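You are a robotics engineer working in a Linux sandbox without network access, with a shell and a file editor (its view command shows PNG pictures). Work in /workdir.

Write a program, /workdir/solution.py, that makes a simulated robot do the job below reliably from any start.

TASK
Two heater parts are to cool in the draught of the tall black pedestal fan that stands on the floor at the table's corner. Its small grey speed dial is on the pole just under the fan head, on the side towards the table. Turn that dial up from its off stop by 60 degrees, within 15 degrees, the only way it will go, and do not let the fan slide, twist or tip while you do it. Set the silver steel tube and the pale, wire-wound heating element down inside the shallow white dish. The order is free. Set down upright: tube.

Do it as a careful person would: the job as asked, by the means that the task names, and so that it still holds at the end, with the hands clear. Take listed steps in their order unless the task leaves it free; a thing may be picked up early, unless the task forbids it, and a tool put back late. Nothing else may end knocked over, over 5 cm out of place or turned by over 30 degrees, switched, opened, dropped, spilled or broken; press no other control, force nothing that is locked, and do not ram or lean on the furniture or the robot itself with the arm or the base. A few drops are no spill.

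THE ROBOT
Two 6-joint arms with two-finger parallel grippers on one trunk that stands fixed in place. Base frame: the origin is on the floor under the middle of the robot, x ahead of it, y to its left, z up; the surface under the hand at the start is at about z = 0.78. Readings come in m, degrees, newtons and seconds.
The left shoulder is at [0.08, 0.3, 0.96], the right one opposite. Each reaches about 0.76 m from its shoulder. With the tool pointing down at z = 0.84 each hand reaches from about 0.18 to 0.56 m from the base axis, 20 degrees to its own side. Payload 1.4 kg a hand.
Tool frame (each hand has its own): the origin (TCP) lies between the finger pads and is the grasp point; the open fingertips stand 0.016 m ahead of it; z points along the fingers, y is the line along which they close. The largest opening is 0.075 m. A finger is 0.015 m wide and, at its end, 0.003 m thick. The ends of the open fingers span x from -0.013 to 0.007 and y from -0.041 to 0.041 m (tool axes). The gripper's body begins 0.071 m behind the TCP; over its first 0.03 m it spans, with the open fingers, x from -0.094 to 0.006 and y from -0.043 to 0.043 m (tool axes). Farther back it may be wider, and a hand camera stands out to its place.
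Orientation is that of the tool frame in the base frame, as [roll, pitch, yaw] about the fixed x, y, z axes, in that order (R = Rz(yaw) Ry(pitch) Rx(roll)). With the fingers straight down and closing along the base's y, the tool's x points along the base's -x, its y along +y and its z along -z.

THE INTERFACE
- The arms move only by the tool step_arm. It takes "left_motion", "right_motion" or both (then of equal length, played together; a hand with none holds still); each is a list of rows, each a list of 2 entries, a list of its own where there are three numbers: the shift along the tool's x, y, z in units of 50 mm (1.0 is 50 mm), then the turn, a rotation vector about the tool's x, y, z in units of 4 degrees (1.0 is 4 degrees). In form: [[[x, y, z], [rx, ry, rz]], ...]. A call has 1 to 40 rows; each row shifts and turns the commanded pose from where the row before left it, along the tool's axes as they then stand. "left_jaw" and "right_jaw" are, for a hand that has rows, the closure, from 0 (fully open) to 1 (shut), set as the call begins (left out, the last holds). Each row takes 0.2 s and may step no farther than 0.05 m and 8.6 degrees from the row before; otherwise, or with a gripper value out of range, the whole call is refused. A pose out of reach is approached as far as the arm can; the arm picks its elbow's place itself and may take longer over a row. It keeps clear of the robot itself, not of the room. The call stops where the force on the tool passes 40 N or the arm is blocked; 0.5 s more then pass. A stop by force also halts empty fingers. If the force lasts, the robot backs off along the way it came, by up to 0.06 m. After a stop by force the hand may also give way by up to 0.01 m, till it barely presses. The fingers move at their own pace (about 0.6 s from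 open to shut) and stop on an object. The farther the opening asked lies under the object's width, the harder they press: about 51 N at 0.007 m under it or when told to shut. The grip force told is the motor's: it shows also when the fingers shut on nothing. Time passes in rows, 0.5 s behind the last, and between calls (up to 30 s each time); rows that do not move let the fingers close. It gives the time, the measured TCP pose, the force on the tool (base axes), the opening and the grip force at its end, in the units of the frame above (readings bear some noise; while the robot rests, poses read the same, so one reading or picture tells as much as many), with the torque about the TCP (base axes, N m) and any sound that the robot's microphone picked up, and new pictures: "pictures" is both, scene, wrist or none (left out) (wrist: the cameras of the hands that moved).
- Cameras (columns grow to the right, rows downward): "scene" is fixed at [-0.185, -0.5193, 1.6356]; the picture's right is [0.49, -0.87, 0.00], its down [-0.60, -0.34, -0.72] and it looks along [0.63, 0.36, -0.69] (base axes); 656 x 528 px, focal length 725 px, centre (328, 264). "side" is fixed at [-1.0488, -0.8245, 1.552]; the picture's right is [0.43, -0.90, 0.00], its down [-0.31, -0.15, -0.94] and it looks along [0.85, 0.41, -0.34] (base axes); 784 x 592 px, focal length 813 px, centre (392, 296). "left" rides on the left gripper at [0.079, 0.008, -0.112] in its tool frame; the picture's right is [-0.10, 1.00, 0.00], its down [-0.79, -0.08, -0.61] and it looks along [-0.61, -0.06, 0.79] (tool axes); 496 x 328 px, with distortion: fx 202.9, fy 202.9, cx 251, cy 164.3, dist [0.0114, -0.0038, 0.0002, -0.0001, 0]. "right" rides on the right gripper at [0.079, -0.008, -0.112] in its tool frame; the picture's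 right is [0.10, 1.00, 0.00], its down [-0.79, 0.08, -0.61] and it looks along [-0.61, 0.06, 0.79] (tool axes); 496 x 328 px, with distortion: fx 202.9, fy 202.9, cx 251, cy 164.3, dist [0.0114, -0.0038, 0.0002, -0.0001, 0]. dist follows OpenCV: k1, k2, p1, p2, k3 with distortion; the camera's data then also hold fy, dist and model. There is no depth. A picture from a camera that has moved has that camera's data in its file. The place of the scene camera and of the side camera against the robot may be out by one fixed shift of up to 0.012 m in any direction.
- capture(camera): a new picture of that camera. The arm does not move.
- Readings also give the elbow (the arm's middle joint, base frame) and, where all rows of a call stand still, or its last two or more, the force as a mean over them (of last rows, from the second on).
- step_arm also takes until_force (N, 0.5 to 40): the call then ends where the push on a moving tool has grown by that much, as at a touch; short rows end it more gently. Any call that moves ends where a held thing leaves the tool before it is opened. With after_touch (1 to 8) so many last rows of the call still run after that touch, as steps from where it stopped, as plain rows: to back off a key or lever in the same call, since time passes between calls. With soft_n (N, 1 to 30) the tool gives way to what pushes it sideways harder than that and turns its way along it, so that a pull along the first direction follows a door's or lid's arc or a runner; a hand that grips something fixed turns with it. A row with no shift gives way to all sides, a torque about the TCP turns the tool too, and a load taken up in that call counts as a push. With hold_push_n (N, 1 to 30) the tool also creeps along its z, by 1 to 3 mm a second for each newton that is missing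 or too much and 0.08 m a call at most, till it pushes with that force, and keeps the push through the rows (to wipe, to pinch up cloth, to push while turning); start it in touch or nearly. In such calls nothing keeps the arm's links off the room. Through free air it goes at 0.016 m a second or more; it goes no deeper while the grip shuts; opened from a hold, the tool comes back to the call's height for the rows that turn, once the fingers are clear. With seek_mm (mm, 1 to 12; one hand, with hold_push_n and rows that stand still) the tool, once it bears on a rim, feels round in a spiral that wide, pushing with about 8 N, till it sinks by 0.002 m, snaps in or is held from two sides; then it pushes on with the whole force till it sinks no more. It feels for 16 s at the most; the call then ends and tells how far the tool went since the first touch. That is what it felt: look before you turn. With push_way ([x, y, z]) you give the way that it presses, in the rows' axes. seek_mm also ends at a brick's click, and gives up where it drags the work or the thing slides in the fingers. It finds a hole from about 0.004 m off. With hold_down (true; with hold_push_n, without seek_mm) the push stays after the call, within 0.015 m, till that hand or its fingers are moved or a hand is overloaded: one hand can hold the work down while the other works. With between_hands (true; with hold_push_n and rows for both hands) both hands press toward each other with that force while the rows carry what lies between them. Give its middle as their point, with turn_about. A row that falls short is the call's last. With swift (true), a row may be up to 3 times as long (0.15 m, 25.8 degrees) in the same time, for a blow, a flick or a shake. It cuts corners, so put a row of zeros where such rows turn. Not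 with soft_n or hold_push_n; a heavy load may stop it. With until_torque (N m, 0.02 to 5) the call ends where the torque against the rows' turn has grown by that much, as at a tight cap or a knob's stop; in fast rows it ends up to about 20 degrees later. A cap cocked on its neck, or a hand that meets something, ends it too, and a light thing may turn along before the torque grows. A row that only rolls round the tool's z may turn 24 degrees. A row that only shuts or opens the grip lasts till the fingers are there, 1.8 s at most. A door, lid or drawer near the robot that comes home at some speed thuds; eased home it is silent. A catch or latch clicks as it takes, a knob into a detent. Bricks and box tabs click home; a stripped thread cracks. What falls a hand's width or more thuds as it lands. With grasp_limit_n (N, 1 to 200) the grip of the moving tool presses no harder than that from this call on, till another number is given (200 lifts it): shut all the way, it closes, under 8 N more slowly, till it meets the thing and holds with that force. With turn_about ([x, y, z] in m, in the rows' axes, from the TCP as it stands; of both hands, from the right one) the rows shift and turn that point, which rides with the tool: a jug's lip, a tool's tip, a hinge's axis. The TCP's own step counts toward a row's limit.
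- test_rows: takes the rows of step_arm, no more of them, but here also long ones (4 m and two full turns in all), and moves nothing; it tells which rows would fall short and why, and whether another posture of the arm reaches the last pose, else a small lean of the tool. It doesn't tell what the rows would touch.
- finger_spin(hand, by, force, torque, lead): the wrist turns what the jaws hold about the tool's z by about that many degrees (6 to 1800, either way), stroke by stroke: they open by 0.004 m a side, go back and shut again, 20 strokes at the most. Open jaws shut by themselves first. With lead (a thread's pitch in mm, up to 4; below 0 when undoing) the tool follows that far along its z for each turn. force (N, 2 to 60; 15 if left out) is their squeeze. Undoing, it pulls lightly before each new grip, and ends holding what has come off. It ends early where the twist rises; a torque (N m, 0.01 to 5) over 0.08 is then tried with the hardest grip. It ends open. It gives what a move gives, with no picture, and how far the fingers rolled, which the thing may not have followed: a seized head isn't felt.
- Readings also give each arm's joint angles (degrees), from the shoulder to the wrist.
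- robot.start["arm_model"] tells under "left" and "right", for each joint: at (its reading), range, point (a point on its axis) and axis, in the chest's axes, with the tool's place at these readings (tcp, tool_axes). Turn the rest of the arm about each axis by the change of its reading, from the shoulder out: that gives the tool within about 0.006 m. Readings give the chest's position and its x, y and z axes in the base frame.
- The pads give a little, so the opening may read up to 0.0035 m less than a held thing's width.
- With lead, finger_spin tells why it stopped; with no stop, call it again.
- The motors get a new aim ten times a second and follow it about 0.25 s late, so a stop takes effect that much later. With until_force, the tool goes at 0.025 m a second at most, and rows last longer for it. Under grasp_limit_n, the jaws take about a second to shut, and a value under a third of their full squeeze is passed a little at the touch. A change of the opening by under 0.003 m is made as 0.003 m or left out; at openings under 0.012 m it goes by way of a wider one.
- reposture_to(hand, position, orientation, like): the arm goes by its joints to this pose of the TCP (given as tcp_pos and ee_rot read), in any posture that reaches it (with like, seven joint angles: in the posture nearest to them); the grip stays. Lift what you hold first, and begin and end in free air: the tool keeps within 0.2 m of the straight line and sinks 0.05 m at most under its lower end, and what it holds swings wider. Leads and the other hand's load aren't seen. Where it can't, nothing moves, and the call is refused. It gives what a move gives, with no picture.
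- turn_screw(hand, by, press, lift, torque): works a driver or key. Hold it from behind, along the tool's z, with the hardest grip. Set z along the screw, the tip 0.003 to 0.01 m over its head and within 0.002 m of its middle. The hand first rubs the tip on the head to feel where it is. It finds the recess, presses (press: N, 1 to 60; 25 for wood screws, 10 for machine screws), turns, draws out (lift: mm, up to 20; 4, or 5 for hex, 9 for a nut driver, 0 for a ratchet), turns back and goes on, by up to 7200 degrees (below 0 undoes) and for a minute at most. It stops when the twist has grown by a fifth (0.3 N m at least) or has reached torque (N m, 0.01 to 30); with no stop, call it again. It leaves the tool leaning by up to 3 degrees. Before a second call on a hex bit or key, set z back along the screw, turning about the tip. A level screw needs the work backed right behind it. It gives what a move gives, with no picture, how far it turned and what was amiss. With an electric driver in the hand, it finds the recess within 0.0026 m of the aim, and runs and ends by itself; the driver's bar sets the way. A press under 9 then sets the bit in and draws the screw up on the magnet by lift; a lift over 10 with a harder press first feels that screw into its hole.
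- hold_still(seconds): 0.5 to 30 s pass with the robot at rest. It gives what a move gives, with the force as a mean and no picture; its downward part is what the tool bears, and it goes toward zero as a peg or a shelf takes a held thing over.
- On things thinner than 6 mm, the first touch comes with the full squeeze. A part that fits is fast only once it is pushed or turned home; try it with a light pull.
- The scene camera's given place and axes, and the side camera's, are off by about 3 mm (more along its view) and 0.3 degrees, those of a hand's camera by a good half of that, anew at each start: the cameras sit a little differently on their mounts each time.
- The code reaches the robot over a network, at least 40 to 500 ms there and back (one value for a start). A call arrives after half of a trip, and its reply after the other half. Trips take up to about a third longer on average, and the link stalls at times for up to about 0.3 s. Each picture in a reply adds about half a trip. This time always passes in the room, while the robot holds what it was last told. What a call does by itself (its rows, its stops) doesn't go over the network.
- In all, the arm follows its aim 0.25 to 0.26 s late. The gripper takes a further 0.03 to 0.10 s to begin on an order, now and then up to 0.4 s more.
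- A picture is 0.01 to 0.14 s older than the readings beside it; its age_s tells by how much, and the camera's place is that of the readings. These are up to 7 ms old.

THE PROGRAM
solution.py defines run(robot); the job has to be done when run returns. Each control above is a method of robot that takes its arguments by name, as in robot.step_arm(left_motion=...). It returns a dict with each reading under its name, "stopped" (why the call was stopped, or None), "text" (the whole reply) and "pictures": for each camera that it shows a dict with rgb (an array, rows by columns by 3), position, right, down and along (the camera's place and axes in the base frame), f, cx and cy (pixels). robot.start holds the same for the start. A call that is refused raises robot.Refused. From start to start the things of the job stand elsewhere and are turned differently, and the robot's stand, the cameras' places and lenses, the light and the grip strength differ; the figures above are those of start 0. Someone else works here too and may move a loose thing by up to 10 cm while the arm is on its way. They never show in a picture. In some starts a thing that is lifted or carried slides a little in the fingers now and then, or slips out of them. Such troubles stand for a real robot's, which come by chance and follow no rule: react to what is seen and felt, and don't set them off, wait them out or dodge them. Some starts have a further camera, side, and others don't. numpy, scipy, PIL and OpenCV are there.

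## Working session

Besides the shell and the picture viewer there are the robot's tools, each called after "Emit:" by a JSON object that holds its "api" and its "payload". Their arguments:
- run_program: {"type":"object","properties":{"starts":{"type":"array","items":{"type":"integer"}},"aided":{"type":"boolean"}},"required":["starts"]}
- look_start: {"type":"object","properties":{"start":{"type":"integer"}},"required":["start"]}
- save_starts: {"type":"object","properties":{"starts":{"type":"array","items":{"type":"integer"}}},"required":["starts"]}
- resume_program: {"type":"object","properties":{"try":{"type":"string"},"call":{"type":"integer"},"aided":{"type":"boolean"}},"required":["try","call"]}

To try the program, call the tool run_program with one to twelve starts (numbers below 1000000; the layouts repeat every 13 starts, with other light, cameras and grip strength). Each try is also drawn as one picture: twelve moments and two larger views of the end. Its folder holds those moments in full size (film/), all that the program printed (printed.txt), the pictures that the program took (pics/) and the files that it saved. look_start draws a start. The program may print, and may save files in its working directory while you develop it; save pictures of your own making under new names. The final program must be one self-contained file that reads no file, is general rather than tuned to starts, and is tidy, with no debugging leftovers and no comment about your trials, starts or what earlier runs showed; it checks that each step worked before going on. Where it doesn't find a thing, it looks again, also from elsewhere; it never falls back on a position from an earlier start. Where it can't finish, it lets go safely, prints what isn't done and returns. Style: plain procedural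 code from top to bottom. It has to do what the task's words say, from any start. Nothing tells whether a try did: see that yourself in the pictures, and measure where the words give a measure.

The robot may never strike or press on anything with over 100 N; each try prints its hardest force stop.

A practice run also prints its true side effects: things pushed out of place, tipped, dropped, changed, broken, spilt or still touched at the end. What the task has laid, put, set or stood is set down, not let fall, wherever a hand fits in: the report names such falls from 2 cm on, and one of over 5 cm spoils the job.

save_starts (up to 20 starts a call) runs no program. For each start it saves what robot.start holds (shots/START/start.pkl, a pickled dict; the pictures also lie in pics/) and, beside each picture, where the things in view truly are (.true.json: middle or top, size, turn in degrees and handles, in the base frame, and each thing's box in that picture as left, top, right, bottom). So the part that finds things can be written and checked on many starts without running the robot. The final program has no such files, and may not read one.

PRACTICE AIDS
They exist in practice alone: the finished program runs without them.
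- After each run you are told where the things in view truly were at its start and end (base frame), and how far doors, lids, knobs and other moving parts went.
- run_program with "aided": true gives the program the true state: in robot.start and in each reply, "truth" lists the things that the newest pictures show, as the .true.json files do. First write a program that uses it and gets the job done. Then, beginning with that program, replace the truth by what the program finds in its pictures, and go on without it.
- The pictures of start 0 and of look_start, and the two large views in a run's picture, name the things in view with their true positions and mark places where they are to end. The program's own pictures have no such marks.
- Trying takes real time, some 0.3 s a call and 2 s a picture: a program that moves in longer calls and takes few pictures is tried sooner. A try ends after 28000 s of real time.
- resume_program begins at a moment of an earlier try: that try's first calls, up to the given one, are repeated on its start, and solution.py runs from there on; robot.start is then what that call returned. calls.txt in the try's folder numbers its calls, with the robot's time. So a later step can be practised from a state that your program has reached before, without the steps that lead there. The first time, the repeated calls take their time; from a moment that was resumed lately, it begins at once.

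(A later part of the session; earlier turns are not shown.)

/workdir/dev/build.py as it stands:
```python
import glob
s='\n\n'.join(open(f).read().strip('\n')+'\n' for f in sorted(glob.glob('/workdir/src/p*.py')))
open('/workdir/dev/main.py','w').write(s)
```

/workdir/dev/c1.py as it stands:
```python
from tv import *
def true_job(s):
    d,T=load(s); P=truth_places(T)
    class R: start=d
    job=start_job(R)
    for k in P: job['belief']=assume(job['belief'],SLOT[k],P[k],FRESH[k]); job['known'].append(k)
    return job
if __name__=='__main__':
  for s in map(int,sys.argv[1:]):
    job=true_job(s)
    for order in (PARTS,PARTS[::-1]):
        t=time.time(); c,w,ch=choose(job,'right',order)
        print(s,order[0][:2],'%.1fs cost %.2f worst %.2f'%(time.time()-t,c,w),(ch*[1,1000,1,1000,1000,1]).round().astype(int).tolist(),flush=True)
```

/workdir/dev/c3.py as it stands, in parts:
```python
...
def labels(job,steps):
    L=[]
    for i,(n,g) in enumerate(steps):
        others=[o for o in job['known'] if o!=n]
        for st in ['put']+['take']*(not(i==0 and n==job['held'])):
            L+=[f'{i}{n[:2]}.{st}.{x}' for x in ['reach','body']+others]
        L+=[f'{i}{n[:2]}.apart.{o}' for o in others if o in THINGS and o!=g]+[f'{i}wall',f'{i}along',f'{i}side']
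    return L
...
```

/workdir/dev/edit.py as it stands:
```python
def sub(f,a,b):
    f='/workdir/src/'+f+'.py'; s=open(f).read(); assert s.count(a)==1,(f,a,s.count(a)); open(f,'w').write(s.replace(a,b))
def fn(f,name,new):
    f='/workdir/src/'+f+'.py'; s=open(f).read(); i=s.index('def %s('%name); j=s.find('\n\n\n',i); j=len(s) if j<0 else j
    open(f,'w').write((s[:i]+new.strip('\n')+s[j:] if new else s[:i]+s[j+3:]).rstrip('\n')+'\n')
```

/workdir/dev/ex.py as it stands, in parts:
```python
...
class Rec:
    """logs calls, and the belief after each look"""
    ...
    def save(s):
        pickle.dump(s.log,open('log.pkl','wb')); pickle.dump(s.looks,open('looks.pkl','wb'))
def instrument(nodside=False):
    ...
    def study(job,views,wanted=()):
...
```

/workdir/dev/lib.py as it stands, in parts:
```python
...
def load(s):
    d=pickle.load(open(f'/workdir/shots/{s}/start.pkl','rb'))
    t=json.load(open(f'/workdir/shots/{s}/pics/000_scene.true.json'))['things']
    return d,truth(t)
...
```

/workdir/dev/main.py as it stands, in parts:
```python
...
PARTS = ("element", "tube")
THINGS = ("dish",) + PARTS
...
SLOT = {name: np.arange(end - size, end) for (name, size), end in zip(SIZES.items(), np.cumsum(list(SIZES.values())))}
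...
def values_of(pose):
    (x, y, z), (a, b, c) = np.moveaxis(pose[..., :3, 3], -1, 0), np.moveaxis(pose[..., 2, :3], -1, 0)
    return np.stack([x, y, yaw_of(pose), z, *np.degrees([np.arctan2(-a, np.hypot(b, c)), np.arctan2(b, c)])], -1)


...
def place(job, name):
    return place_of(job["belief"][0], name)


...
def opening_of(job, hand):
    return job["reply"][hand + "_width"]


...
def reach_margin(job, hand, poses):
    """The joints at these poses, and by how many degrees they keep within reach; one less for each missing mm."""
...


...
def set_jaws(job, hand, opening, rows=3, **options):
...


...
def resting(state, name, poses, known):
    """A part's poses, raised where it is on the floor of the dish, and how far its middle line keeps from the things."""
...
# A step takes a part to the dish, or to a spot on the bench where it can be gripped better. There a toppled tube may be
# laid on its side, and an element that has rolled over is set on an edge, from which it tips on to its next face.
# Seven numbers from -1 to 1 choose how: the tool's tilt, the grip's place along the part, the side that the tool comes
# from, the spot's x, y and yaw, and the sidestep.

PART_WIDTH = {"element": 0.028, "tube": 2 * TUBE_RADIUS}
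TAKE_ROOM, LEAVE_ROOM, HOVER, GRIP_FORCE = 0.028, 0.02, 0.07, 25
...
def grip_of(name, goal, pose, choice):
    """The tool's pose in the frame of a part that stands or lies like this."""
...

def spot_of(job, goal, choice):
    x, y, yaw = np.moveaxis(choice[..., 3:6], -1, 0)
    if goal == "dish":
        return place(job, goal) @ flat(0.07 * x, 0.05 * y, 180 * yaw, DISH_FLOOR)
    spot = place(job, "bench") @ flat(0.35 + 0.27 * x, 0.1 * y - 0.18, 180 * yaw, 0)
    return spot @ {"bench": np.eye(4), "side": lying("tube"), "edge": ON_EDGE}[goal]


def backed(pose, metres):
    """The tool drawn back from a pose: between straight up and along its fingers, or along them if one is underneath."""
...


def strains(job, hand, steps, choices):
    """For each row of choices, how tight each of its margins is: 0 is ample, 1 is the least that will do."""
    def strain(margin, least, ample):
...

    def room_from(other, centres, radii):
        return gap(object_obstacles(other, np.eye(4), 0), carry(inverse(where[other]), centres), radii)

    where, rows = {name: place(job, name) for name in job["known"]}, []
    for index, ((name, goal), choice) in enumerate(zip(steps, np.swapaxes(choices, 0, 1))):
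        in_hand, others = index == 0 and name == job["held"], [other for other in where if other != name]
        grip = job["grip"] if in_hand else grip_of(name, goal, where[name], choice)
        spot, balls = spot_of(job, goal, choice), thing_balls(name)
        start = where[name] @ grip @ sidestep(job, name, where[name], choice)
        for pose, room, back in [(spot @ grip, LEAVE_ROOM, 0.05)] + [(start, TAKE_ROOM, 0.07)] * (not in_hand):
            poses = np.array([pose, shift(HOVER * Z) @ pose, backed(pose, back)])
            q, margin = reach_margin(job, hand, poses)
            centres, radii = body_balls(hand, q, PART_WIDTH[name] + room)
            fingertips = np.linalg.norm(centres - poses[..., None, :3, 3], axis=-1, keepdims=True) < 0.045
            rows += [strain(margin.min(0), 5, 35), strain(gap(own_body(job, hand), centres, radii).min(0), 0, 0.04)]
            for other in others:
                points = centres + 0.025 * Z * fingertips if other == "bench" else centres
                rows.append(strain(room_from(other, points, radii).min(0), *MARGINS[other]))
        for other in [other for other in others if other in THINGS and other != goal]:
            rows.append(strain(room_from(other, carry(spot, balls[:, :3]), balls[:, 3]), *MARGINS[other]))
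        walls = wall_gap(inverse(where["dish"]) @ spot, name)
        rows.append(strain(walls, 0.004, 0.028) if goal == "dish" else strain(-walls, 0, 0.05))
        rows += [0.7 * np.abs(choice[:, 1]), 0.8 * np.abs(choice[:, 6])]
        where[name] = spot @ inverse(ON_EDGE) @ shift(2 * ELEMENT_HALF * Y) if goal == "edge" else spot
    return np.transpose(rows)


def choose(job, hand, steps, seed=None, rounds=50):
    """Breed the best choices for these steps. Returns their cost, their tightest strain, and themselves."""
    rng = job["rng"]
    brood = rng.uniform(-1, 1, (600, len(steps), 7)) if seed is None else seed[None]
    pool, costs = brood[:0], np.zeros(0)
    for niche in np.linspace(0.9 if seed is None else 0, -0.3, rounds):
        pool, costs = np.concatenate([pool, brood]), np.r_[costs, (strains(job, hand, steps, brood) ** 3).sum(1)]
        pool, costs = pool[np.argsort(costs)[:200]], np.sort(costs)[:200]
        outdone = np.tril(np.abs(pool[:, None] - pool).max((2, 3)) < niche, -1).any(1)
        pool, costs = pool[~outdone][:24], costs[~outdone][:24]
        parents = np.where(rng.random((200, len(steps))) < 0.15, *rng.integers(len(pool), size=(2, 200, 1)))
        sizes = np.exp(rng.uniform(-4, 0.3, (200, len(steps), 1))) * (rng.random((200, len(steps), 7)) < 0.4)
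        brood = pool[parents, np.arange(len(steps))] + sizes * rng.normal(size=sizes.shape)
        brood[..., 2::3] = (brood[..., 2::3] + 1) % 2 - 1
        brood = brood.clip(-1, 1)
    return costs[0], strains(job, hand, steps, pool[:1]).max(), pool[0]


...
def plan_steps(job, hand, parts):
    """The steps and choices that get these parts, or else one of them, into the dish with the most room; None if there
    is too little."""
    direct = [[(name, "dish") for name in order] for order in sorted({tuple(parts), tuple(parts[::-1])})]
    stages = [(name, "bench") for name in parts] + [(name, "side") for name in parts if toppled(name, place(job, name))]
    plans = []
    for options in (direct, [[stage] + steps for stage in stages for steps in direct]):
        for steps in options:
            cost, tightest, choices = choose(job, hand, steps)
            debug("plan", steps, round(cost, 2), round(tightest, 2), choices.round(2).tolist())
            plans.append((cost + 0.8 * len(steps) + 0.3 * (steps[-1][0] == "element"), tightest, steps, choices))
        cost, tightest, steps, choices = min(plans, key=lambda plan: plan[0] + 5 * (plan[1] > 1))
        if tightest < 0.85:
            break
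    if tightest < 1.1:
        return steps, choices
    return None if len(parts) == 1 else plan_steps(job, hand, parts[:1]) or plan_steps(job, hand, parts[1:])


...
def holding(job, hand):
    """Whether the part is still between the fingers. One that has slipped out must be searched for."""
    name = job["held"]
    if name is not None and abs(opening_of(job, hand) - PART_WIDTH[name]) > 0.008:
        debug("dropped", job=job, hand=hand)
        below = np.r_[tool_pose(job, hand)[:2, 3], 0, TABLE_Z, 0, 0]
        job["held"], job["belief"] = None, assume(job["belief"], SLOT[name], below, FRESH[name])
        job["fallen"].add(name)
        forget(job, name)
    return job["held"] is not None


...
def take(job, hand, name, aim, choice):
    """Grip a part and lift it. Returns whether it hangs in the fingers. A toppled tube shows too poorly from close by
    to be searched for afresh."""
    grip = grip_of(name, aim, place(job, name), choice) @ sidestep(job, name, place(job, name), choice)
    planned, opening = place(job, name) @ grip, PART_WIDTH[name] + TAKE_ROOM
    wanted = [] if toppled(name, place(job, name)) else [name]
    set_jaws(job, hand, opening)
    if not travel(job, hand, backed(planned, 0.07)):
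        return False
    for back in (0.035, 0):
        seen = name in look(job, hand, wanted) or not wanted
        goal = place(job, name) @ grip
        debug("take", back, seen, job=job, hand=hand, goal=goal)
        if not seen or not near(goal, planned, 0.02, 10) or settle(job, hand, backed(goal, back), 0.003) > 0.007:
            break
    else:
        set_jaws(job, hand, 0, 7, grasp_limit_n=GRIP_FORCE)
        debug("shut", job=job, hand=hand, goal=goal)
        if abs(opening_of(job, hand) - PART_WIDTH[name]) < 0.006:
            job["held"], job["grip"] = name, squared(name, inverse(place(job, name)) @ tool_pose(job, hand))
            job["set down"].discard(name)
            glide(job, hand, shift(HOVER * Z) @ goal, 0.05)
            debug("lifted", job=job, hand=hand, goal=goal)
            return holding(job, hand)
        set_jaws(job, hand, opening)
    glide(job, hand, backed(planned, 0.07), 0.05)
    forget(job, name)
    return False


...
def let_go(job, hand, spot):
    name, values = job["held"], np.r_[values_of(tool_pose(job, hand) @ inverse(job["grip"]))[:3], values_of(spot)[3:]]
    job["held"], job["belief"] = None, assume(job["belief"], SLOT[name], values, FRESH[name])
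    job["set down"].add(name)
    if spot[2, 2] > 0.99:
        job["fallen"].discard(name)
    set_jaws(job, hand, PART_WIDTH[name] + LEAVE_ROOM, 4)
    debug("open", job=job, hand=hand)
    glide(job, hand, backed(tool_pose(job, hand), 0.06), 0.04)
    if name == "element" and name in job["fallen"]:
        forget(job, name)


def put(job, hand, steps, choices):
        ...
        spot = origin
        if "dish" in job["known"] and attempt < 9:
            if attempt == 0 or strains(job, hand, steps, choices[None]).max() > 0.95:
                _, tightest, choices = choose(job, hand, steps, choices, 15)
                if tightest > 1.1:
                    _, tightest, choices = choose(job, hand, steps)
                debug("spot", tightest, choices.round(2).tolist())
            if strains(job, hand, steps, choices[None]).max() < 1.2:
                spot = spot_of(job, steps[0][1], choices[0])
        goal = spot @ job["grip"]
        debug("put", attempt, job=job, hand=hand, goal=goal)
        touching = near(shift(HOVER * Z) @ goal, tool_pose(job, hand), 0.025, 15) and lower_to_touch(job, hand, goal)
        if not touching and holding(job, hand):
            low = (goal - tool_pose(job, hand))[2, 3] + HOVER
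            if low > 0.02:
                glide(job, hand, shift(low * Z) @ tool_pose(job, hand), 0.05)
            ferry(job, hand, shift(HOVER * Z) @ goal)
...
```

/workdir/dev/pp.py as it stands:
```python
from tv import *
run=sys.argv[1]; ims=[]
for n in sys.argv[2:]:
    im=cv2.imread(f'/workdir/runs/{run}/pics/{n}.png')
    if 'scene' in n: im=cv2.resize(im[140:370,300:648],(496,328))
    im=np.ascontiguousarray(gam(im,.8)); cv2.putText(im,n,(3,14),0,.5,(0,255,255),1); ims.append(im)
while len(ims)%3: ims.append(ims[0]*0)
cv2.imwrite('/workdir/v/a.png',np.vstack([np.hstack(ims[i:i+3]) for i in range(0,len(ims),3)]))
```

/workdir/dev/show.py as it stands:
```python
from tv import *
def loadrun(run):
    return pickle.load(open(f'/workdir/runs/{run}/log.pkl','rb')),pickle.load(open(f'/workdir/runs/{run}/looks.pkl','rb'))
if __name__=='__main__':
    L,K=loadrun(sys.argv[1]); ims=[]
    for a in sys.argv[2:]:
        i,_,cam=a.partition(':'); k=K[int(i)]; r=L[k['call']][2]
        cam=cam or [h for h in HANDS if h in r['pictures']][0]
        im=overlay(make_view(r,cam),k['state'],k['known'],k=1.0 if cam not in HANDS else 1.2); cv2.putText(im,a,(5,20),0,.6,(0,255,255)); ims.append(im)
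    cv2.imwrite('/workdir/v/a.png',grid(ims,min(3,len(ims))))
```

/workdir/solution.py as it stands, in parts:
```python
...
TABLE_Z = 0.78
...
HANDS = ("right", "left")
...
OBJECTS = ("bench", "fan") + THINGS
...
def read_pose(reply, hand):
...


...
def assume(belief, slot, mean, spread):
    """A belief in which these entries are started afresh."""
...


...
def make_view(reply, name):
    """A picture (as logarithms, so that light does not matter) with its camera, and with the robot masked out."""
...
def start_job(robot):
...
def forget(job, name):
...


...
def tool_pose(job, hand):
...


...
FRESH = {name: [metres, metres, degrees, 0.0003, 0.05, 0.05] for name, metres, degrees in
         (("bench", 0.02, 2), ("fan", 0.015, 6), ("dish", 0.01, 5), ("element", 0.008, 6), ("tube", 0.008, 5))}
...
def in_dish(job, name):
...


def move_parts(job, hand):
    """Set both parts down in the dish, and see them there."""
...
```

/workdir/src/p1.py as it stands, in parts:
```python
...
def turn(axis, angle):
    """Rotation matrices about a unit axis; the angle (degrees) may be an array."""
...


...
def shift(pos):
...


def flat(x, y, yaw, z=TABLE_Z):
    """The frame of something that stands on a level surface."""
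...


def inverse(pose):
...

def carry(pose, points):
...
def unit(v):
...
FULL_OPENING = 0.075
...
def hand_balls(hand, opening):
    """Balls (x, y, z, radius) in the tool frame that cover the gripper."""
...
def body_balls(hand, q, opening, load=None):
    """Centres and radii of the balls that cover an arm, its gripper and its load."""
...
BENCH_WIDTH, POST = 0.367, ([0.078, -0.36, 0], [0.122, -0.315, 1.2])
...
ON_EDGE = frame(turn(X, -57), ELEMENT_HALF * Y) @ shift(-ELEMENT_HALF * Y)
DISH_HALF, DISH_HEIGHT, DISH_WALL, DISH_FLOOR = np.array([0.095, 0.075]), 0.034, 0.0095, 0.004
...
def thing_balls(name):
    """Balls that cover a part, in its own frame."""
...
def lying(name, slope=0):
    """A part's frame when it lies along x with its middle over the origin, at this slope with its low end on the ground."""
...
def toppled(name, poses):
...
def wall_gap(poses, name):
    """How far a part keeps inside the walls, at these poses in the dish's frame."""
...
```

View /workdir/v/a.png

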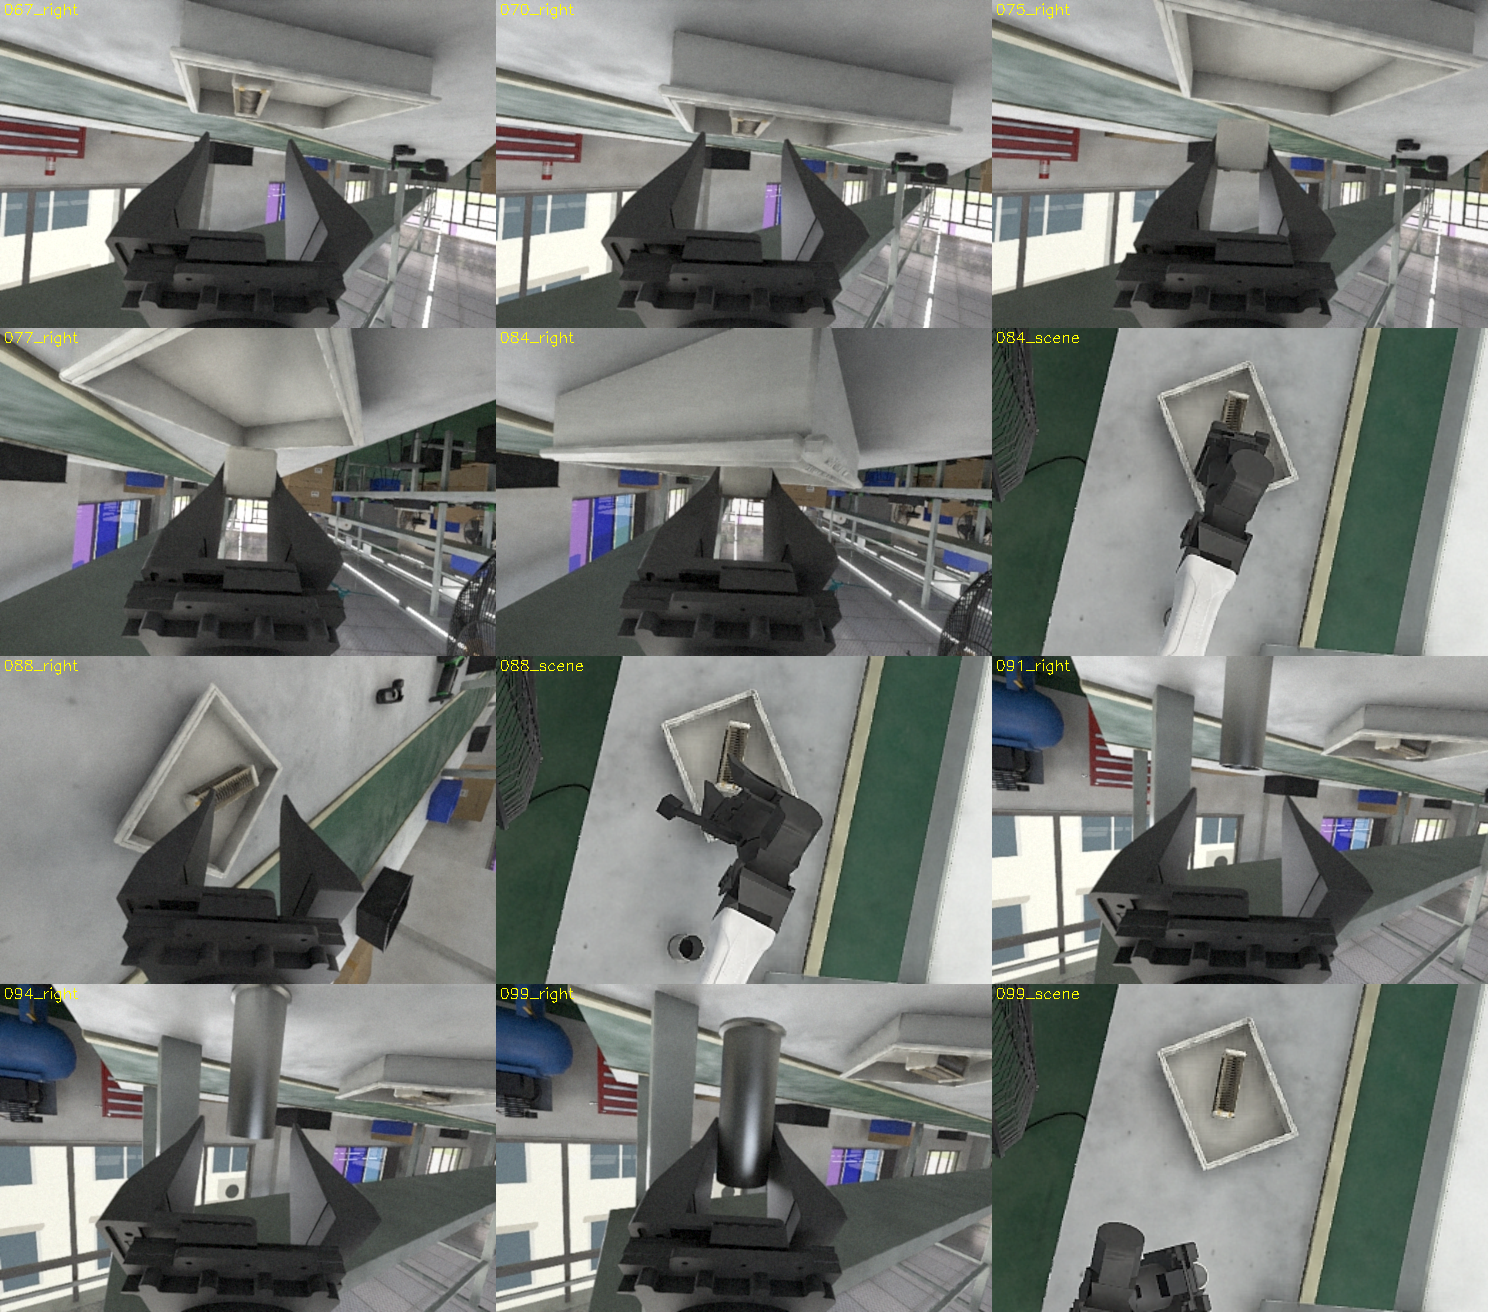

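```bash
cd /workdir/dev; python pp.py 022_start46 101_right 101_scene 104_right 106_right 108_right 111_right 115_right 117_right 120_right 124_right 127_right 129_right
```

```text
(no output)
```

View /workdir/v/a.png

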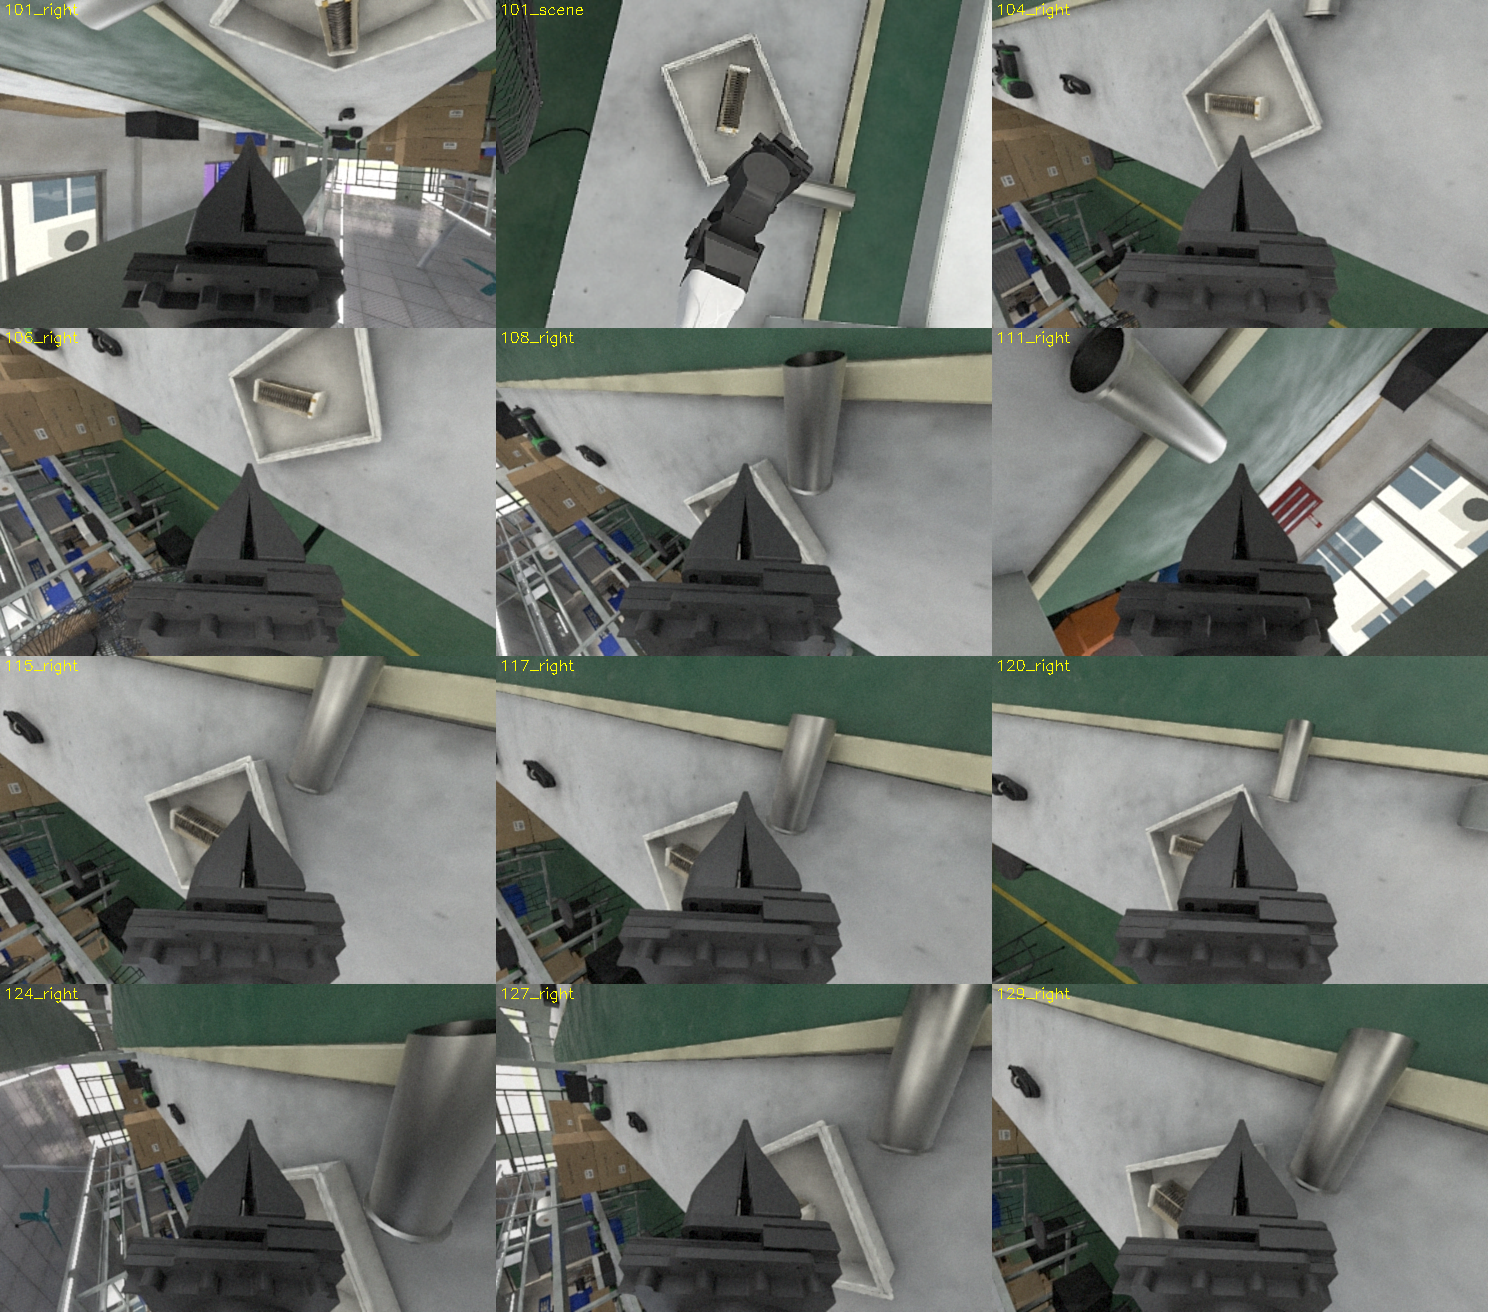

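```bash
cd /workdir/dev; cat c4.py; echo ------; cat c6.py; echo -----; cat solution_drop.py; echo ----; sed -n 1,200p lib.py | head -60
```

```text
from c1 import *
from c3 import labels
main.debug=lambda *a,**k: None
seed=int(sys.argv[1]); only=[int(x) for x in sys.argv[3:]]; rng=np.random.default_rng(seed)
for n in range(int(sys.argv[2])):
    s=(n*2+seed)%13
    job=true_job(s); st=job['belief'][0]; a=place(job,'tube')[:3,3].copy(); b=place(job,'dish')[:3,3]; job['fallen']={'tube'}
    if rng.random()<.7: st[SLOT['element']]=values_of(place(job,'dish')@flat(*rng.uniform(-1,1,2)*[.02,.03],rng.uniform(-20,20),DISH_FLOOR)); parts=['tube']
    else: parts=list(PARTS)
    while True:
        c=a+(b-a)*rng.random()+rng.normal(size=3)*.05
        P=flat(c[0],c[1],rng.uniform(0,360))@lying('tube'); P,room=resting(st,'tube',P[None],['bench','dish','element'])
        inb=(inverse(place(job,'bench'))@P[0])[:2,3]
        if room[0]>0.02 and inb[0]>0.02 and -BENCH_WIDTH+.05<inb[1]<-0.02: break
    if only and n not in only: continue
    st[SLOT['tube']]=values_of(P[0]); t=time.time(); r=plan_steps(job,'right',parts)
    out=''; ok=r is not None
    if not ok: steps=[('tube','side'),('tube','dish')]; r=steps,choose(job,'right',steps)[2]
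    S=strains(job,'right',r[0],r[1][None])[0]; out=' '.join('%s %.2f'%(l,v) for l,v in zip(labels(job,r[0]),S) if v>.9)
    print(n,s,ok,'r %.2f'%np.linalg.norm(c[:2]-[.06,-.3]),'top dir %.0f'%(st[SLOT['tube']][2]-90),'z %.3f room %.3f'%(P[0,2,3],room[0]),'%.0fs'%(time.time()-t),r and ([x[:2]+'>'+y[:2] for x,y in r[0]],(r[1][:,:2]*[70,35]).round().astype(int).tolist()),out,flush=True)
------
from c1 import *
from c3 import labels
main.debug=lambda *a,**k: None
seed=int(sys.argv[1]); rng=np.random.default_rng(seed)
for n in range(int(sys.argv[2])):
    s=(n+seed)%13
    job=true_job(s); st=job['belief'][0]; a=place(job,'element')[:3,3].copy(); b=place(job,'dish')[:3,3]; job['fallen']={'element'}
    while True:
        c=a+(b-a)*rng.random()+rng.normal(size=3)*.03
        P=flat(c[0],c[1],rng.uniform(0,360)); P,room=resting(st,'element',P[None],['bench','dish','tube'])
        inb=(inverse(place(job,'bench'))@P[0])[:2,3]
        if room[0]>0.02 and inb[0]>0.02 and -BENCH_WIDTH+.05<inb[1]<-0.02: break
    st[SLOT['element']]=values_of(P[0]); steps=[('element','edge'),('element','dish')]; ch=choose(job,'right',steps)[2]
    S=strains(job,'right',steps,ch[None])[0]; out=' '.join('%s %.2f'%(l,v) for l,v in zip(labels(job,steps),S) if v>.6)
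    print(n,s,'r %.2f'%np.linalg.norm(c[:2]-[.06,-.3]),'z %.3f room %.3f'%(P[0,2,3],room[0]),ch.round(2),out,flush=True)
-----
import sys; sys.path.insert(0,'/workdir/dev')
from ex import *
def run(robot):
    robot=Rec(robot); instrument(); job=start_job(robot); inject_drop(job)
    try: find_room(job); move_parts(job); print([bool(in_dish(job,n)) for n in PARTS])
    except Exception: traceback.print_exc(file=sys.stdout)
    finally: robot.save()
----
import pickle, json, numpy as np, cv2
def load(s):
    d=pickle.load(open(f'/workdir/shots/{s}/start.pkl','rb'))
    t=json.load(open(f'/workdir/shots/{s}/pics/000_scene.true.json'))['things']
    return d,truth(t)
def truth(t):
    T={}
    for x in t:
        n=x['name']
        if 'dial' in n: T['dial']=x
        elif 'element' in n: T['element']=x
        elif 'tube' in n: T['tube']=x
        elif 'dish' in n and 'centre' in x: T['dish']=x
    return T
def Rz(a):
    c,s=np.cos(a),np.sin(a); return np.array([[c,-s,0],[s,c,0],[0,0,1.]])
def room2base(T):
    a=T['dial']['axis']; ang=np.round(np.degrees(np.arctan2(a[1],a[0]))/15)*15-120
    R=Rz(np.radians(ang)); t=np.array(T['dial']['centre'])-R@np.array([0.623,0.11,0.955])
    return R,t
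def camR(p): return np.array([p['right'],p['down'],p['along']],float)
def proj(p,P):
    q=(np.asarray(P,float)-np.array(p['position']))@camR(p).T
    x=q[...,0]/q[...,2]; y=q[...,1]/q[...,2]
    if 'dist' in p:
        k1,k2,p1,p2,k3=p['dist']; r=x*x+y*y; g=1+k1*r+k2*r*r+k3*r**3
        x,y=x*g+2*p1*x*y+p2*(r+2*x*x),y*g+p1*(r+2*y*y)+2*p2*x*y
    return np.stack([p['f']*x+p['cx'],p.get('fy',p['f'])*y+p['cy']],-1)
def ray(p,uv):
    uv=np.asarray(uv,float); x=(uv[...,0]-p['cx'])/p['f']; y=(uv[...,1]-p['cy'])/p.get('fy',p['f'])
    if 'dist' in p:
        k1,k2=p['dist'][:2]; x0,y0=x,y
        for _ in range(4):
            r=x*x+y*y; g=1+k1*r+k2*r*r; x,y=x0/g,y0/g
    d=np.stack([x,y,np.ones_like(x)],-1)@camR(p); return d/np.linalg.norm(d,axis=-1,keepdims=True)
def onz(p,uv,z):
    d=ray(p,uv); o=np.array(p['position']); return o+d*((z-o[2])/d[...,2])[...,None]
def tri(rays):
    A=np.zeros((3,3));b=np.zeros(3)
    for o,d in rays:
        M=np.eye(3)-np.outer(d,d); A+=M; b+=M@o
    x=np.linalg.solve(A,b); return x,[round(float(np.linalg.norm(np.cross(x-o,d))),4) for o,d in rays]
def draw(im,p,P,col=(0,255,255),k=1,closed=False,off=(0,0)):
    P=np.asarray(P,float)
    z=(P-np.array(p['position']))@np.array(p['along'])
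    uv=(proj(p,P)-np.array(off)+0.5)*k-0.5
    n=len(P)
    for i in range(n if closed else n-1):
        j=(i+1)%n
        if z[i]>0.02 and z[j]>0.02 and np.abs(uv[[i,j]]).max()<2e4:
            cv2.line(im,tuple(np.round(uv[i]*16).astype(int).tolist()),tuple(np.round(uv[j]*16).astype(int).tolist()),col,1,cv2.LINE_AA,4)
def gam(im,g=0.6): return (255*(im/255.)**g).astype(np.uint8)
def grid(ims,n):
    H=max(i.shape[0] for i in ims); W=max(i.shape[1] for i in ims)
    M=np.zeros((H*((len(ims)+n-1)//n),W*n,3),np.uint8)
    for k,i in enumerate(ims): M[k//n*H:k//n*H+i.shape[0],k%n*W:k%n*W+i.shape[1]]=i
    return M
n0=np.array([0.5,-0.8660254,0]); u0=np.array([0.8660254,0.5,0]); zz=np.array([0,0,1.])
def circ(c,a,b,r,N=48):
    t=np.linspace(0,2*np.pi,N+1)[:,None]; return c+r*(np.cos(t)*a+np.sin(t)*b)
```

```bash
cd /workdir/dev; cp -r ../src ../src_022; cat c1.py | head -30; cat c3.py | head -24; cat > ed.py <<'E'
from edit import *
sub('p5','''# laid on its side, and an element that has rolled over is set on an edge, from which it tips on to its next face.
# Seven numbers from -1 to 1 choose how: the tool's tilt, the grip's place along the part, the side that the tool comes
# from, the spot's x, y and yaw, and the sidestep.''','''# laid on its side, and an element that has rolled over is set on an edge, from which it tips on to its next face.
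# Eight numbers from -1 to 1 choose how: the tool's tilt, the grip's place along the part, the side that the tool comes
# from, the spot's x, y and yaw, the sidestep and the skew.''')
fn('p5','sidestep','''
def open_grip(job, name, goal, pose, choice):
    """The tool's pose in the part's frame before the jaws shut, and their opening. A fallen part may lie against
    something: they then come down off its middle and draw it away. One that lies crosswise far out can only be taken
    askew, to be brought nearer."""
    grip, opening = grip_of(name, goal, pose, choice), PART_WIDTH[name] + TAKE_ROOM
    sidestep = 0.02 if toppled(name, pose) else 0.01 * (name == "element" and name in job["fallen"])
    if goal == "nearer":
        grip[..., :3, :3], opening = turn(Y if name == "tube" else Z, 45 * choice[..., 7]) @ grip[..., :3, :3], FULL_OPENING
    return grip @ shift(sidestep * choice[..., 6:7] * Y), opening
''')
sub('p5','''def spot_of(job, goal, choice):''','''def spot_of(job, name, goal, choice):''')
sub('p5','''{"bench": np.eye(4), "side": lying("tube"), "edge": ON_EDGE}[goal]''','''{"bench": np.eye(4), "side": lying(name), "nearer": lying(name), "edge": ON_EDGE}[goal]''')
sub('p5','''        spot, balls = spot_of(job, goal, choice), thing_balls(name)
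        start = where[name] @ grip @ sidestep(job, name, where[name], choice)
        for pose, room, back in [(spot @ grip, LEAVE_ROOM, 0.05)] + [(start, TAKE_ROOM, 0.07)] * (not in_hand):
            poses = np.array([pose, shift(HOVER * Z) @ pose, backed(pose, back)])
            q, margin = reach_margin(job, hand, poses)
            centres, radii = body_balls(hand, q, PART_WIDTH[name] + room)
''','''        spot, balls = spot_of(job, name, goal, choice), thing_balls(name)
        start, jaws = open_grip(job, name, goal, where[name], choice)
        ends = [(spot @ grip, PART_WIDTH[name] + LEAVE_ROOM, 0.05)] + [(where[name] @ start, jaws, 0.07)] * (not in_hand)
        for pose, opening, back in ends:
            poses = np.array([pose, shift(HOVER * Z) @ pose, backed(pose, back)])
            q, margin = reach_margin(job, hand, poses)
            centres, radii = body_balls(hand, q, opening)
''')
sub('p5','''        for other in [other for other in others if other in THINGS and other != goal]:''','''        if goal == "nearer" and not in_hand:
            way_in = np.array([backed(where[name] @ start, back) for back in (0, 0.012, 0.024)])
            fingers = hand_balls(hand, jaws)
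            rows.append(strain(room_from(name, carry(way_in, fingers[:, :3]), fingers[:, 3]).min(0), 0, 0.015))
        for other in [other for other in others if other in THINGS and other != goal]:''')
sub('p5','(600, len(steps), 7)','(600, len(steps), 8)')
sub('p5','rng.random((200, len(steps), 7))','rng.random((200, len(steps), 8))')
sub('p5','''    plans = []
    for options in (direct, [[stage] + steps for stage in stages for steps in direct]):
        for steps in options:
''','''    plans = []
    for starts in ([[]], [[stage] for stage in stages], [[(name, "nearer")] for name in parts if name in job["fallen"]]):
        for steps in [start + rest for start in starts for rest in direct]:
''')
sub('p6','''    if name is not None and abs(opening_of(job, hand) - PART_WIDTH[name]) > 0.008:''','''    if name is not None and opening_of(job, hand) < PART_WIDTH[name] - 0.008:''')
sub('p6','''    grip = grip_of(name, aim, place(job, name), choice) @ sidestep(job, name, place(job, name), choice)
    planned, opening = place(job, name) @ grip, PART_WIDTH[name] + TAKE_ROOM
    wanted = [] if toppled(name, place(job, name)) else [name]
''','''    grip, opening = open_grip(job, name, aim, place(job, name), choice)
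    planned, wanted = place(job, name) @ grip, [] if toppled(name, place(job, name)) else [name]
''')
sub('p6','''        if abs(opening_of(job, hand) - PART_WIDTH[name]) < 0.006:''','''        if -0.006 < opening_of(job, hand) - PART_WIDTH[name] < (0.03 if aim == "nearer" else 0.006):''')
sub('p6','''    set_jaws(job, hand, PART_WIDTH[name] + LEAVE_ROOM, 4)''','''    set_jaws(job, hand, opening_of(job, hand) + LEAVE_ROOM - 0.002, 4)''')
sub('p6','spot_of(job, steps[0][1], choices[0])','spot_of(job, *steps[0], choices[0])')
E
python ed.py; python build.py
```

```text
from tv import *
def true_job(s):
    d,T=load(s); P=truth_places(T)
    class R: start=d
    job=start_job(R)
    for k in P: job['belief']=assume(job['belief'],SLOT[k],P[k],FRESH[k]); job['known'].append(k)
    return job
if __name__=='__main__':
  for s in map(int,sys.argv[1:]):
    job=true_job(s)
    for order in (PARTS,PARTS[::-1]):
        t=time.time(); c,w,ch=choose(job,'right',order)
        print(s,order[0][:2],'%.1fs cost %.2f worst %.2f'%(time.time()-t,c,w),(ch*[1,1000,1,1000,1000,1]).round().astype(int).tolist(),flush=True)
from show import *
def labels(job,steps):
    L=[]
    for i,(n,g) in enumerate(steps):
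        others=[o for o in job['known'] if o!=n]
        for st in ['put']+['take']*(not(i==0 and n==job['held'])):
            L+=[f'{i}{n[:2]}.{st}.{x}' for x in ['reach','body']+others]
        L+=[f'{i}{n[:2]}.apart.{o}' for o in others if o in THINGS and o!=g]+[f'{i}wall',f'{i}along',f'{i}side']
    return L
def job_at(run,i):
    L,K=loadrun(run); k=K[i]; job=dict(k['before']); job['reply']=L[k['call']][2]; job['belief']=(k['state'],job['belief'][1]); job['known']=k['known']
    class R: start=L[0][2]
    job['robot']=R; return job
if __name__=='__main__':
    job=job_at('010_start5',3); print(job['belief'][0][SLOT['right']][:15])
    for steps in ([('element','bench'),('element','dish'),('tube','dish')],[('element','bench'),('tube','dish'),('element','dish')],[('element','bench'),('element','dish')]):
        for rounds in (50,150):
            c,w,ch=choose(job,'right',steps,rounds=rounds); S=strains(job,'right',steps,ch[None])[0]
            print('cost %.2f'%c,(ch*[70,30,180,70,50,180]).round().astype(int).tolist(),' '.join('%s %.2f'%(l,v) for l,v in zip(labels(job,steps),S) if v>.6),flush=True)
```

```bash
cd /workdir/dev; python - <<'E'
s=open('c3.py').read()
s=s.replace("        L+=[f'{i}{n[:2]}.apart","        L+=[f'{i}self']*(g=='nearer' and n!=job['held'])\n        L+=[f'{i}{n[:2]}.apart")
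open('c3.py','w').write(s)
E
cat > c7.py <<'E'
from c1 import *
from c3 import labels
main.debug=lambda *a,**k: None
def case(name,seed,n):
    rng=np.random.default_rng([seed,n]); s=(n+seed)%13
    job=true_job(s); st=job['belief'][0]; a=place(job,name)[:3,3].copy(); b=place(job,'dish')[:3,3]; job['fallen']={name}
    other=PARTS[name=='element']
    if name=='tube': st[SLOT['element']]=values_of(place(job,'dish')@flat(*rng.uniform(-1,1,2)*[.02,.03],rng.uniform(-20,20),DISH_FLOOR)); parts=['tube']
    else: parts=list(PARTS)
    while True:
        c=a+(b-a)*rng.uniform(.4,1.2)+rng.normal(size=3)*(.06 if name=='tube' else .03)
        P=flat(c[0],c[1],rng.uniform(0,360))@lying(name); P,room=resting(st,name,P[None],['bench','dish',other])
        inb=(inverse(place(job,'bench'))@P[0])[:2,3]
        if room[0]>0.019 and inb[0]>0.02 and -BENCH_WIDTH+.02<inb[1]<-0.02: break
    st[SLOT[name]]=values_of(P[0]); return job,parts,s,c,P[0],room[0]
if __name__=='__main__':
  name=sys.argv[1]; seed=int(sys.argv[2]); only=[int(x) for x in sys.argv[4:]]
  for n in only or range(int(sys.argv[3])):
    job,parts,s,c,P,room=case(name,seed,n); t=time.time(); r=plan_steps(job,'right',parts)
    ok=r is not None and any(x==name for x,_ in r[0])
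    if not ok: steps=[(name,'nearer'),(name,'dish')]; r=steps,choose(job,'right',steps)[2]
    S=strains(job,'right',r[0],r[1][None])[0]; out=' '.join('%s %.2f'%(l,v) for l,v in zip(labels(job,r[0]),S) if v>.95)
    rad=c[:2]-[.06,-.3]; ax=P[:2,2] if name=='tube' else P[:2,0]; ang=np.degrees(np.arccos(abs(unit(rad)@ax)))
    print(n,s,'ok' if ok else 'NO','r %.2f'%np.linalg.norm(rad),'cross %.0f'%ang,'dish' if wall_gap(inverse(place(job,'dish'))@P,name)>-.01 else '','room %.3f'%room,'%.0fs'%(time.time()-t),[x[:2]+'>'+y[:2] for x,y in r[0]],(r[1][0,[0,1,7]]*[70,35,45]).round().astype(int).tolist(),out,flush=True)
E
export OMP_NUM_THREADS=1; (timeout 550 python c7.py tube 0 39 > c7a.txt 2>&1 &) ; timeout 550 python c7.py element 0 26 > c7b.txt 2>&1; sleep 5; cat c7a.txt; echo; cat c7b.txt
```

```text
0 0 ok r 0.31 cross 84  room 0.050 2s ['tu>di'] [-20, 17, -1] 
1 1 ok r 0.46 cross 2  room 0.050 9s ['tu>be', 'tu>di'] [-43, 8, 30] 
2 2 ok r 0.41 cross 21  room 0.050 2s ['tu>di'] [-47, 20, 2] 
3 3 ok r 0.55 cross 53 dish room 0.023 8s ['tu>si', 'tu>di'] [39, -6, -22] 
4 4 ok r 0.58 cross 44  room 0.025 8s ['tu>si', 'tu>di'] [31, -24, -45] 
5 5 ok r 0.62 cross 53  room 0.045 12s ['tu>ne', 'tu>di'] [-42, -27, -45] 0tu.take.bench 1.00
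6 6 ok r 0.38 cross 82  room 0.050 2s ['tu>di'] [-18, 21, -5] 
7 7 ok r 0.54 cross 7  room 0.050 9s ['tu>si', 'tu>di'] [23, 3, -27] 
8 8 ok r 0.40 cross 57  room 0.050 9s ['tu>si', 'tu>di'] [-17, -2, 40] 
9 9 ok r 0.40 cross 67  room 0.050 2s ['tu>di'] [-15, 31, 45] 
10 10 ok r 0.58 cross 51  room 0.019 10s ['tu>si', 'tu>di'] [-36, -28, -45] 
11 11 ok r 0.34 cross 45  room 0.050 2s ['tu>di'] [-47, 19, 11] 
12 12 ok r 0.61 cross 57  room 0.050 9s ['tu>si', 'tu>di'] [49, -20, -18] 
13 0 ok r 0.39 cross 27  room 0.034 2s ['tu>di'] [-47, 16, 21] 
14 1 ok r 0.50 cross 75  room 0.050 9s ['tu>si', 'tu>di'] [-30, -11, 12] 
15 2 NO r 0.58 cross 67 dish room 0.022 16s ['tu>ne', 'tu>di'] [36, 30, 45] 0tu.take.dish 1.31
16 3 ok r 0.31 cross 26  room 0.050 2s ['tu>di'] [-14, 33, 12] 
17 4 ok r 0.42 cross 54  room 0.050 8s ['tu>si', 'tu>di'] [11, -3, -45] 
18 5 ok r 0.56 cross 29  room 0.022 12s ['tu>ne', 'tu>di'] [27, 0, -20] 
19 6 NO r 0.72 cross 33  room 0.025 15s ['tu>ne', 'tu>di'] [-55, 31, -25] 0tu.take.bench 1.02 0tu.take.dish 1.22
20 7 ok r 0.51 cross 50  room 0.044 8s ['tu>si', 'tu>di'] [21, 12, 21] 
21 8 ok r 0.54 cross 4 dish room 0.032 2s ['tu>di'] [-37, 24, 10] 
22 9 ok r 0.62 cross 28  room 0.027 9s ['tu>si', 'tu>di'] [-40, -10, 45] 
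23 10 ok r 0.52 cross 7 dish room 0.022 2s ['tu>di'] [-37, 20, 28] 
24 11 ok r 0.48 cross 74  room 0.031 9s ['tu>si', 'tu>di'] [21, 16, 45] 
25 12 ok r 0.56 cross 23  room 0.050 11s ['tu>be', 'tu>di'] [-43, 5, 26] 
26 0 ok r 0.63 cross 64  room 0.050 13s ['tu>ne', 'tu>di'] [-44, 18, 30] 
27 1 ok r 0.61 cross 54  room 0.028 12s ['tu>ne', 'tu>di'] [-45, -33, 19] 
28 2 ok r 0.53 cross 82 dish room 0.027 14s ['tu>ne', 'tu>di'] [27, -35, 39] 0tu.take.dish 0.98
29 3 ok r 0.34 cross 9  room 0.050 9s ['tu>si', 'tu>di'] [6, -5, 38] 
30 4 ok r 0.61 cross 68 dish room 0.026 13s ['tu>ne', 'tu>di'] [49, -32, 11] 
31 5 ok r 0.53 cross 28  room 0.050 9s ['tu>si', 'tu>di'] [27, 11, 15] 
32 6 ok r 0.40 cross 47  room 0.050 9s ['tu>si', 'tu>di'] [6, -2, -42] 
33 7 ok r 0.63 cross 53  room 0.037 12s ['tu>si', 'tu>di'] [50, -10, 10] 
34 8 ok r 0.39 cross 25  room 0.050 9s ['tu>si', 'tu>di'] [6, -4, 18] 
35 9 ok r 0.42 cross 66  room 0.050 2s ['tu>di'] [-25, 21, -10] 
36 10 ok r 0.49 cross 3  room 0.042 9s ['tu>si', 'tu>di'] [15, -16, -41] 
37 11 ok r 0.36 cross 5  room 0.050 9s ['tu>si', 'tu>di'] [-5, 1, -33] 
38 12 ok r 0.59 cross 61  room 0.031 2s ['tu>di'] [-23, 23, -36] 

0 0 ok r 0.47 cross 42 dish room 0.021 7s ['el>di', 'tu>di'] [21, -25, -43] 
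1 1 NO r 0.74 cross 38 dish room 0.019 51s ['el>ne', 'el>di'] [62, -35, -36] 0el.take.bench 1.51
2 2 ok r 0.57 cross 32 dish room 0.023 7s ['el>di', 'tu>di'] [32, -7, -40] 
3 3 ok r 0.33 cross 25  room 0.031 6s ['tu>di', 'el>di'] [28, 3, -12] 
4 4 ok r 0.63 cross 64 dish room 0.041 39s ['el>ne', 'el>di', 'tu>di'] [45, 9, 34] 
5 5 NO r 0.71 cross 76 dish room 0.023 50s ['el>ne', 'el>di'] [61, 35, -45] 0el.take.reach 1.39 0el.take.bench 1.47 0el.take.dish 1.02
6 6 ok r 0.44 cross 5  room 0.050 6s ['el>di', 'tu>di'] [35, 22, -39] 
7 7 ok r 0.73 cross 14 dish room 0.023 45s ['el>ne', 'el>di'] [56, -35, -14] 0el.take.bench 1.02
8 8 ok r 0.55 cross 4 dish room 0.040 6s ['el>di', 'tu>di'] [32, -5, -18] 
9 9 ok r 0.57 cross 11 dish room 0.031 6s ['tu>di', 'el>di'] [38, 7, -45] 
10 10 ok r 0.39 cross 88  room 0.032 6s ['tu>di', 'el>di'] [30, 3, -45] 
11 11 ok r 0.62 cross 9 dish room 0.044 7s ['el>di', 'tu>di'] [43, -1, -33] 
12 12 ok r 0.53 cross 17  room 0.043 7s ['tu>di', 'el>di'] [65, 12, 19] 
13 0 ok r 0.50 cross 45 dish room 0.024 7s ['el>di', 'tu>di'] [37, 5, 19] 
14 1 NO r 0.71 cross 79 dish room 0.030 50s ['el>ne', 'el>di'] [67, 31, 45] 0el.take.fan 1.61 0el.take.bench 1.60 0el.take.dish 1.34
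15 2 ok r 0.51 cross 77 dish room 0.022 38s ['el>ne', 'el>di', 'tu>di'] [41, -11, 1] 
16 3 ok r 0.34 cross 85  room 0.026 7s ['el>di', 'tu>di'] [23, -15, 43] 
17 4 ok r 0.64 cross 83 dish room 0.050 38s ['el>ne', 'el>di', 'tu>di'] [50, 32, -45] 
18 5 ok r 0.68 cross 2 dish room 0.027 37s ['el>be', 'tu>di', 'el>di'] [49, -15, 45] 0el.take.dish 0.97
19 6 ok r 0.44 cross 5  room 0.040 7s ['el>di', 'tu>di'] [41, -10, -45] 
20 7 ok r 0.71 cross 22 dish room 0.030 37s ['el>di', 'tu>di'] [54, 35, -12] 
21 8 ok r 0.56 cross 6 dish room 0.047 6s ['el>di', 'tu>di'] [37, -10, 3] 
22 9 ok r 0.54 cross 67 dish room 0.023 39s ['el>ne', 'el>di', 'tu>di'] [43, -15, -2] 
23 10 ok r 0.50 cross 22 dish room 0.047 7s ['el>di', 'tu>di'] [29, 5, -7] 
24 11 ok r 0.61 cross 47 dish room 0.029 7s ['el>di', 'tu>di'] [46, -6, -44] 
```

Emit:
{"api": "save_starts", "payload": {"starts": [46]}}

```text
shots/46: start.pkl, pics/000_scene.true.json, pics/000_right.true.json, pics/000_left.true.json, pics/000_side.true.json
```

```bash
cd /workdir; cat > dev/solution_res46.py <<'E'
import sys; sys.path.insert(0,'/workdir/dev')
from ex import *
def run(robot):
    robot=Rec(robot); instrument(); now=robot.start
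    robot.start=start=pickle.load(open('/workdir/shots/46/start.pkl','rb')); robot.log=[('start',{},start)]
    job=start_job(robot)
    try:
        study(job,[make_view(start,n) for n in start['pictures']],OBJECTS)
        for n in PARTS: forget(job,n)
        job['reply']=now; robot.log.append(('resume',{},now)); job['command']={h:read_pose(now,h) for h in HANDS}
        job['belief']=assume(job['belief'],SLOT['tube'],np.r_[tool_pose(job,'right')[:2,3],0,TABLE_Z,0,0],FRESH['tube'])
        job['belief']=assume(job['belief'],SLOT['element'],np.r_[.766,-.4,2,TABLE_Z+.004,0,0],FRESH['element'])
        job['fallen']={'tube'}; job['set down']={'element'}
        move_parts(job,'right'); print([bool(in_dish(job,n)) for n in PARTS])
    except Exception: traceback.print_exc(file=sys.stdout)
    finally: robot.save()
E
cp dev/solution_res46.py solution.py
```

```text
(no output)
```

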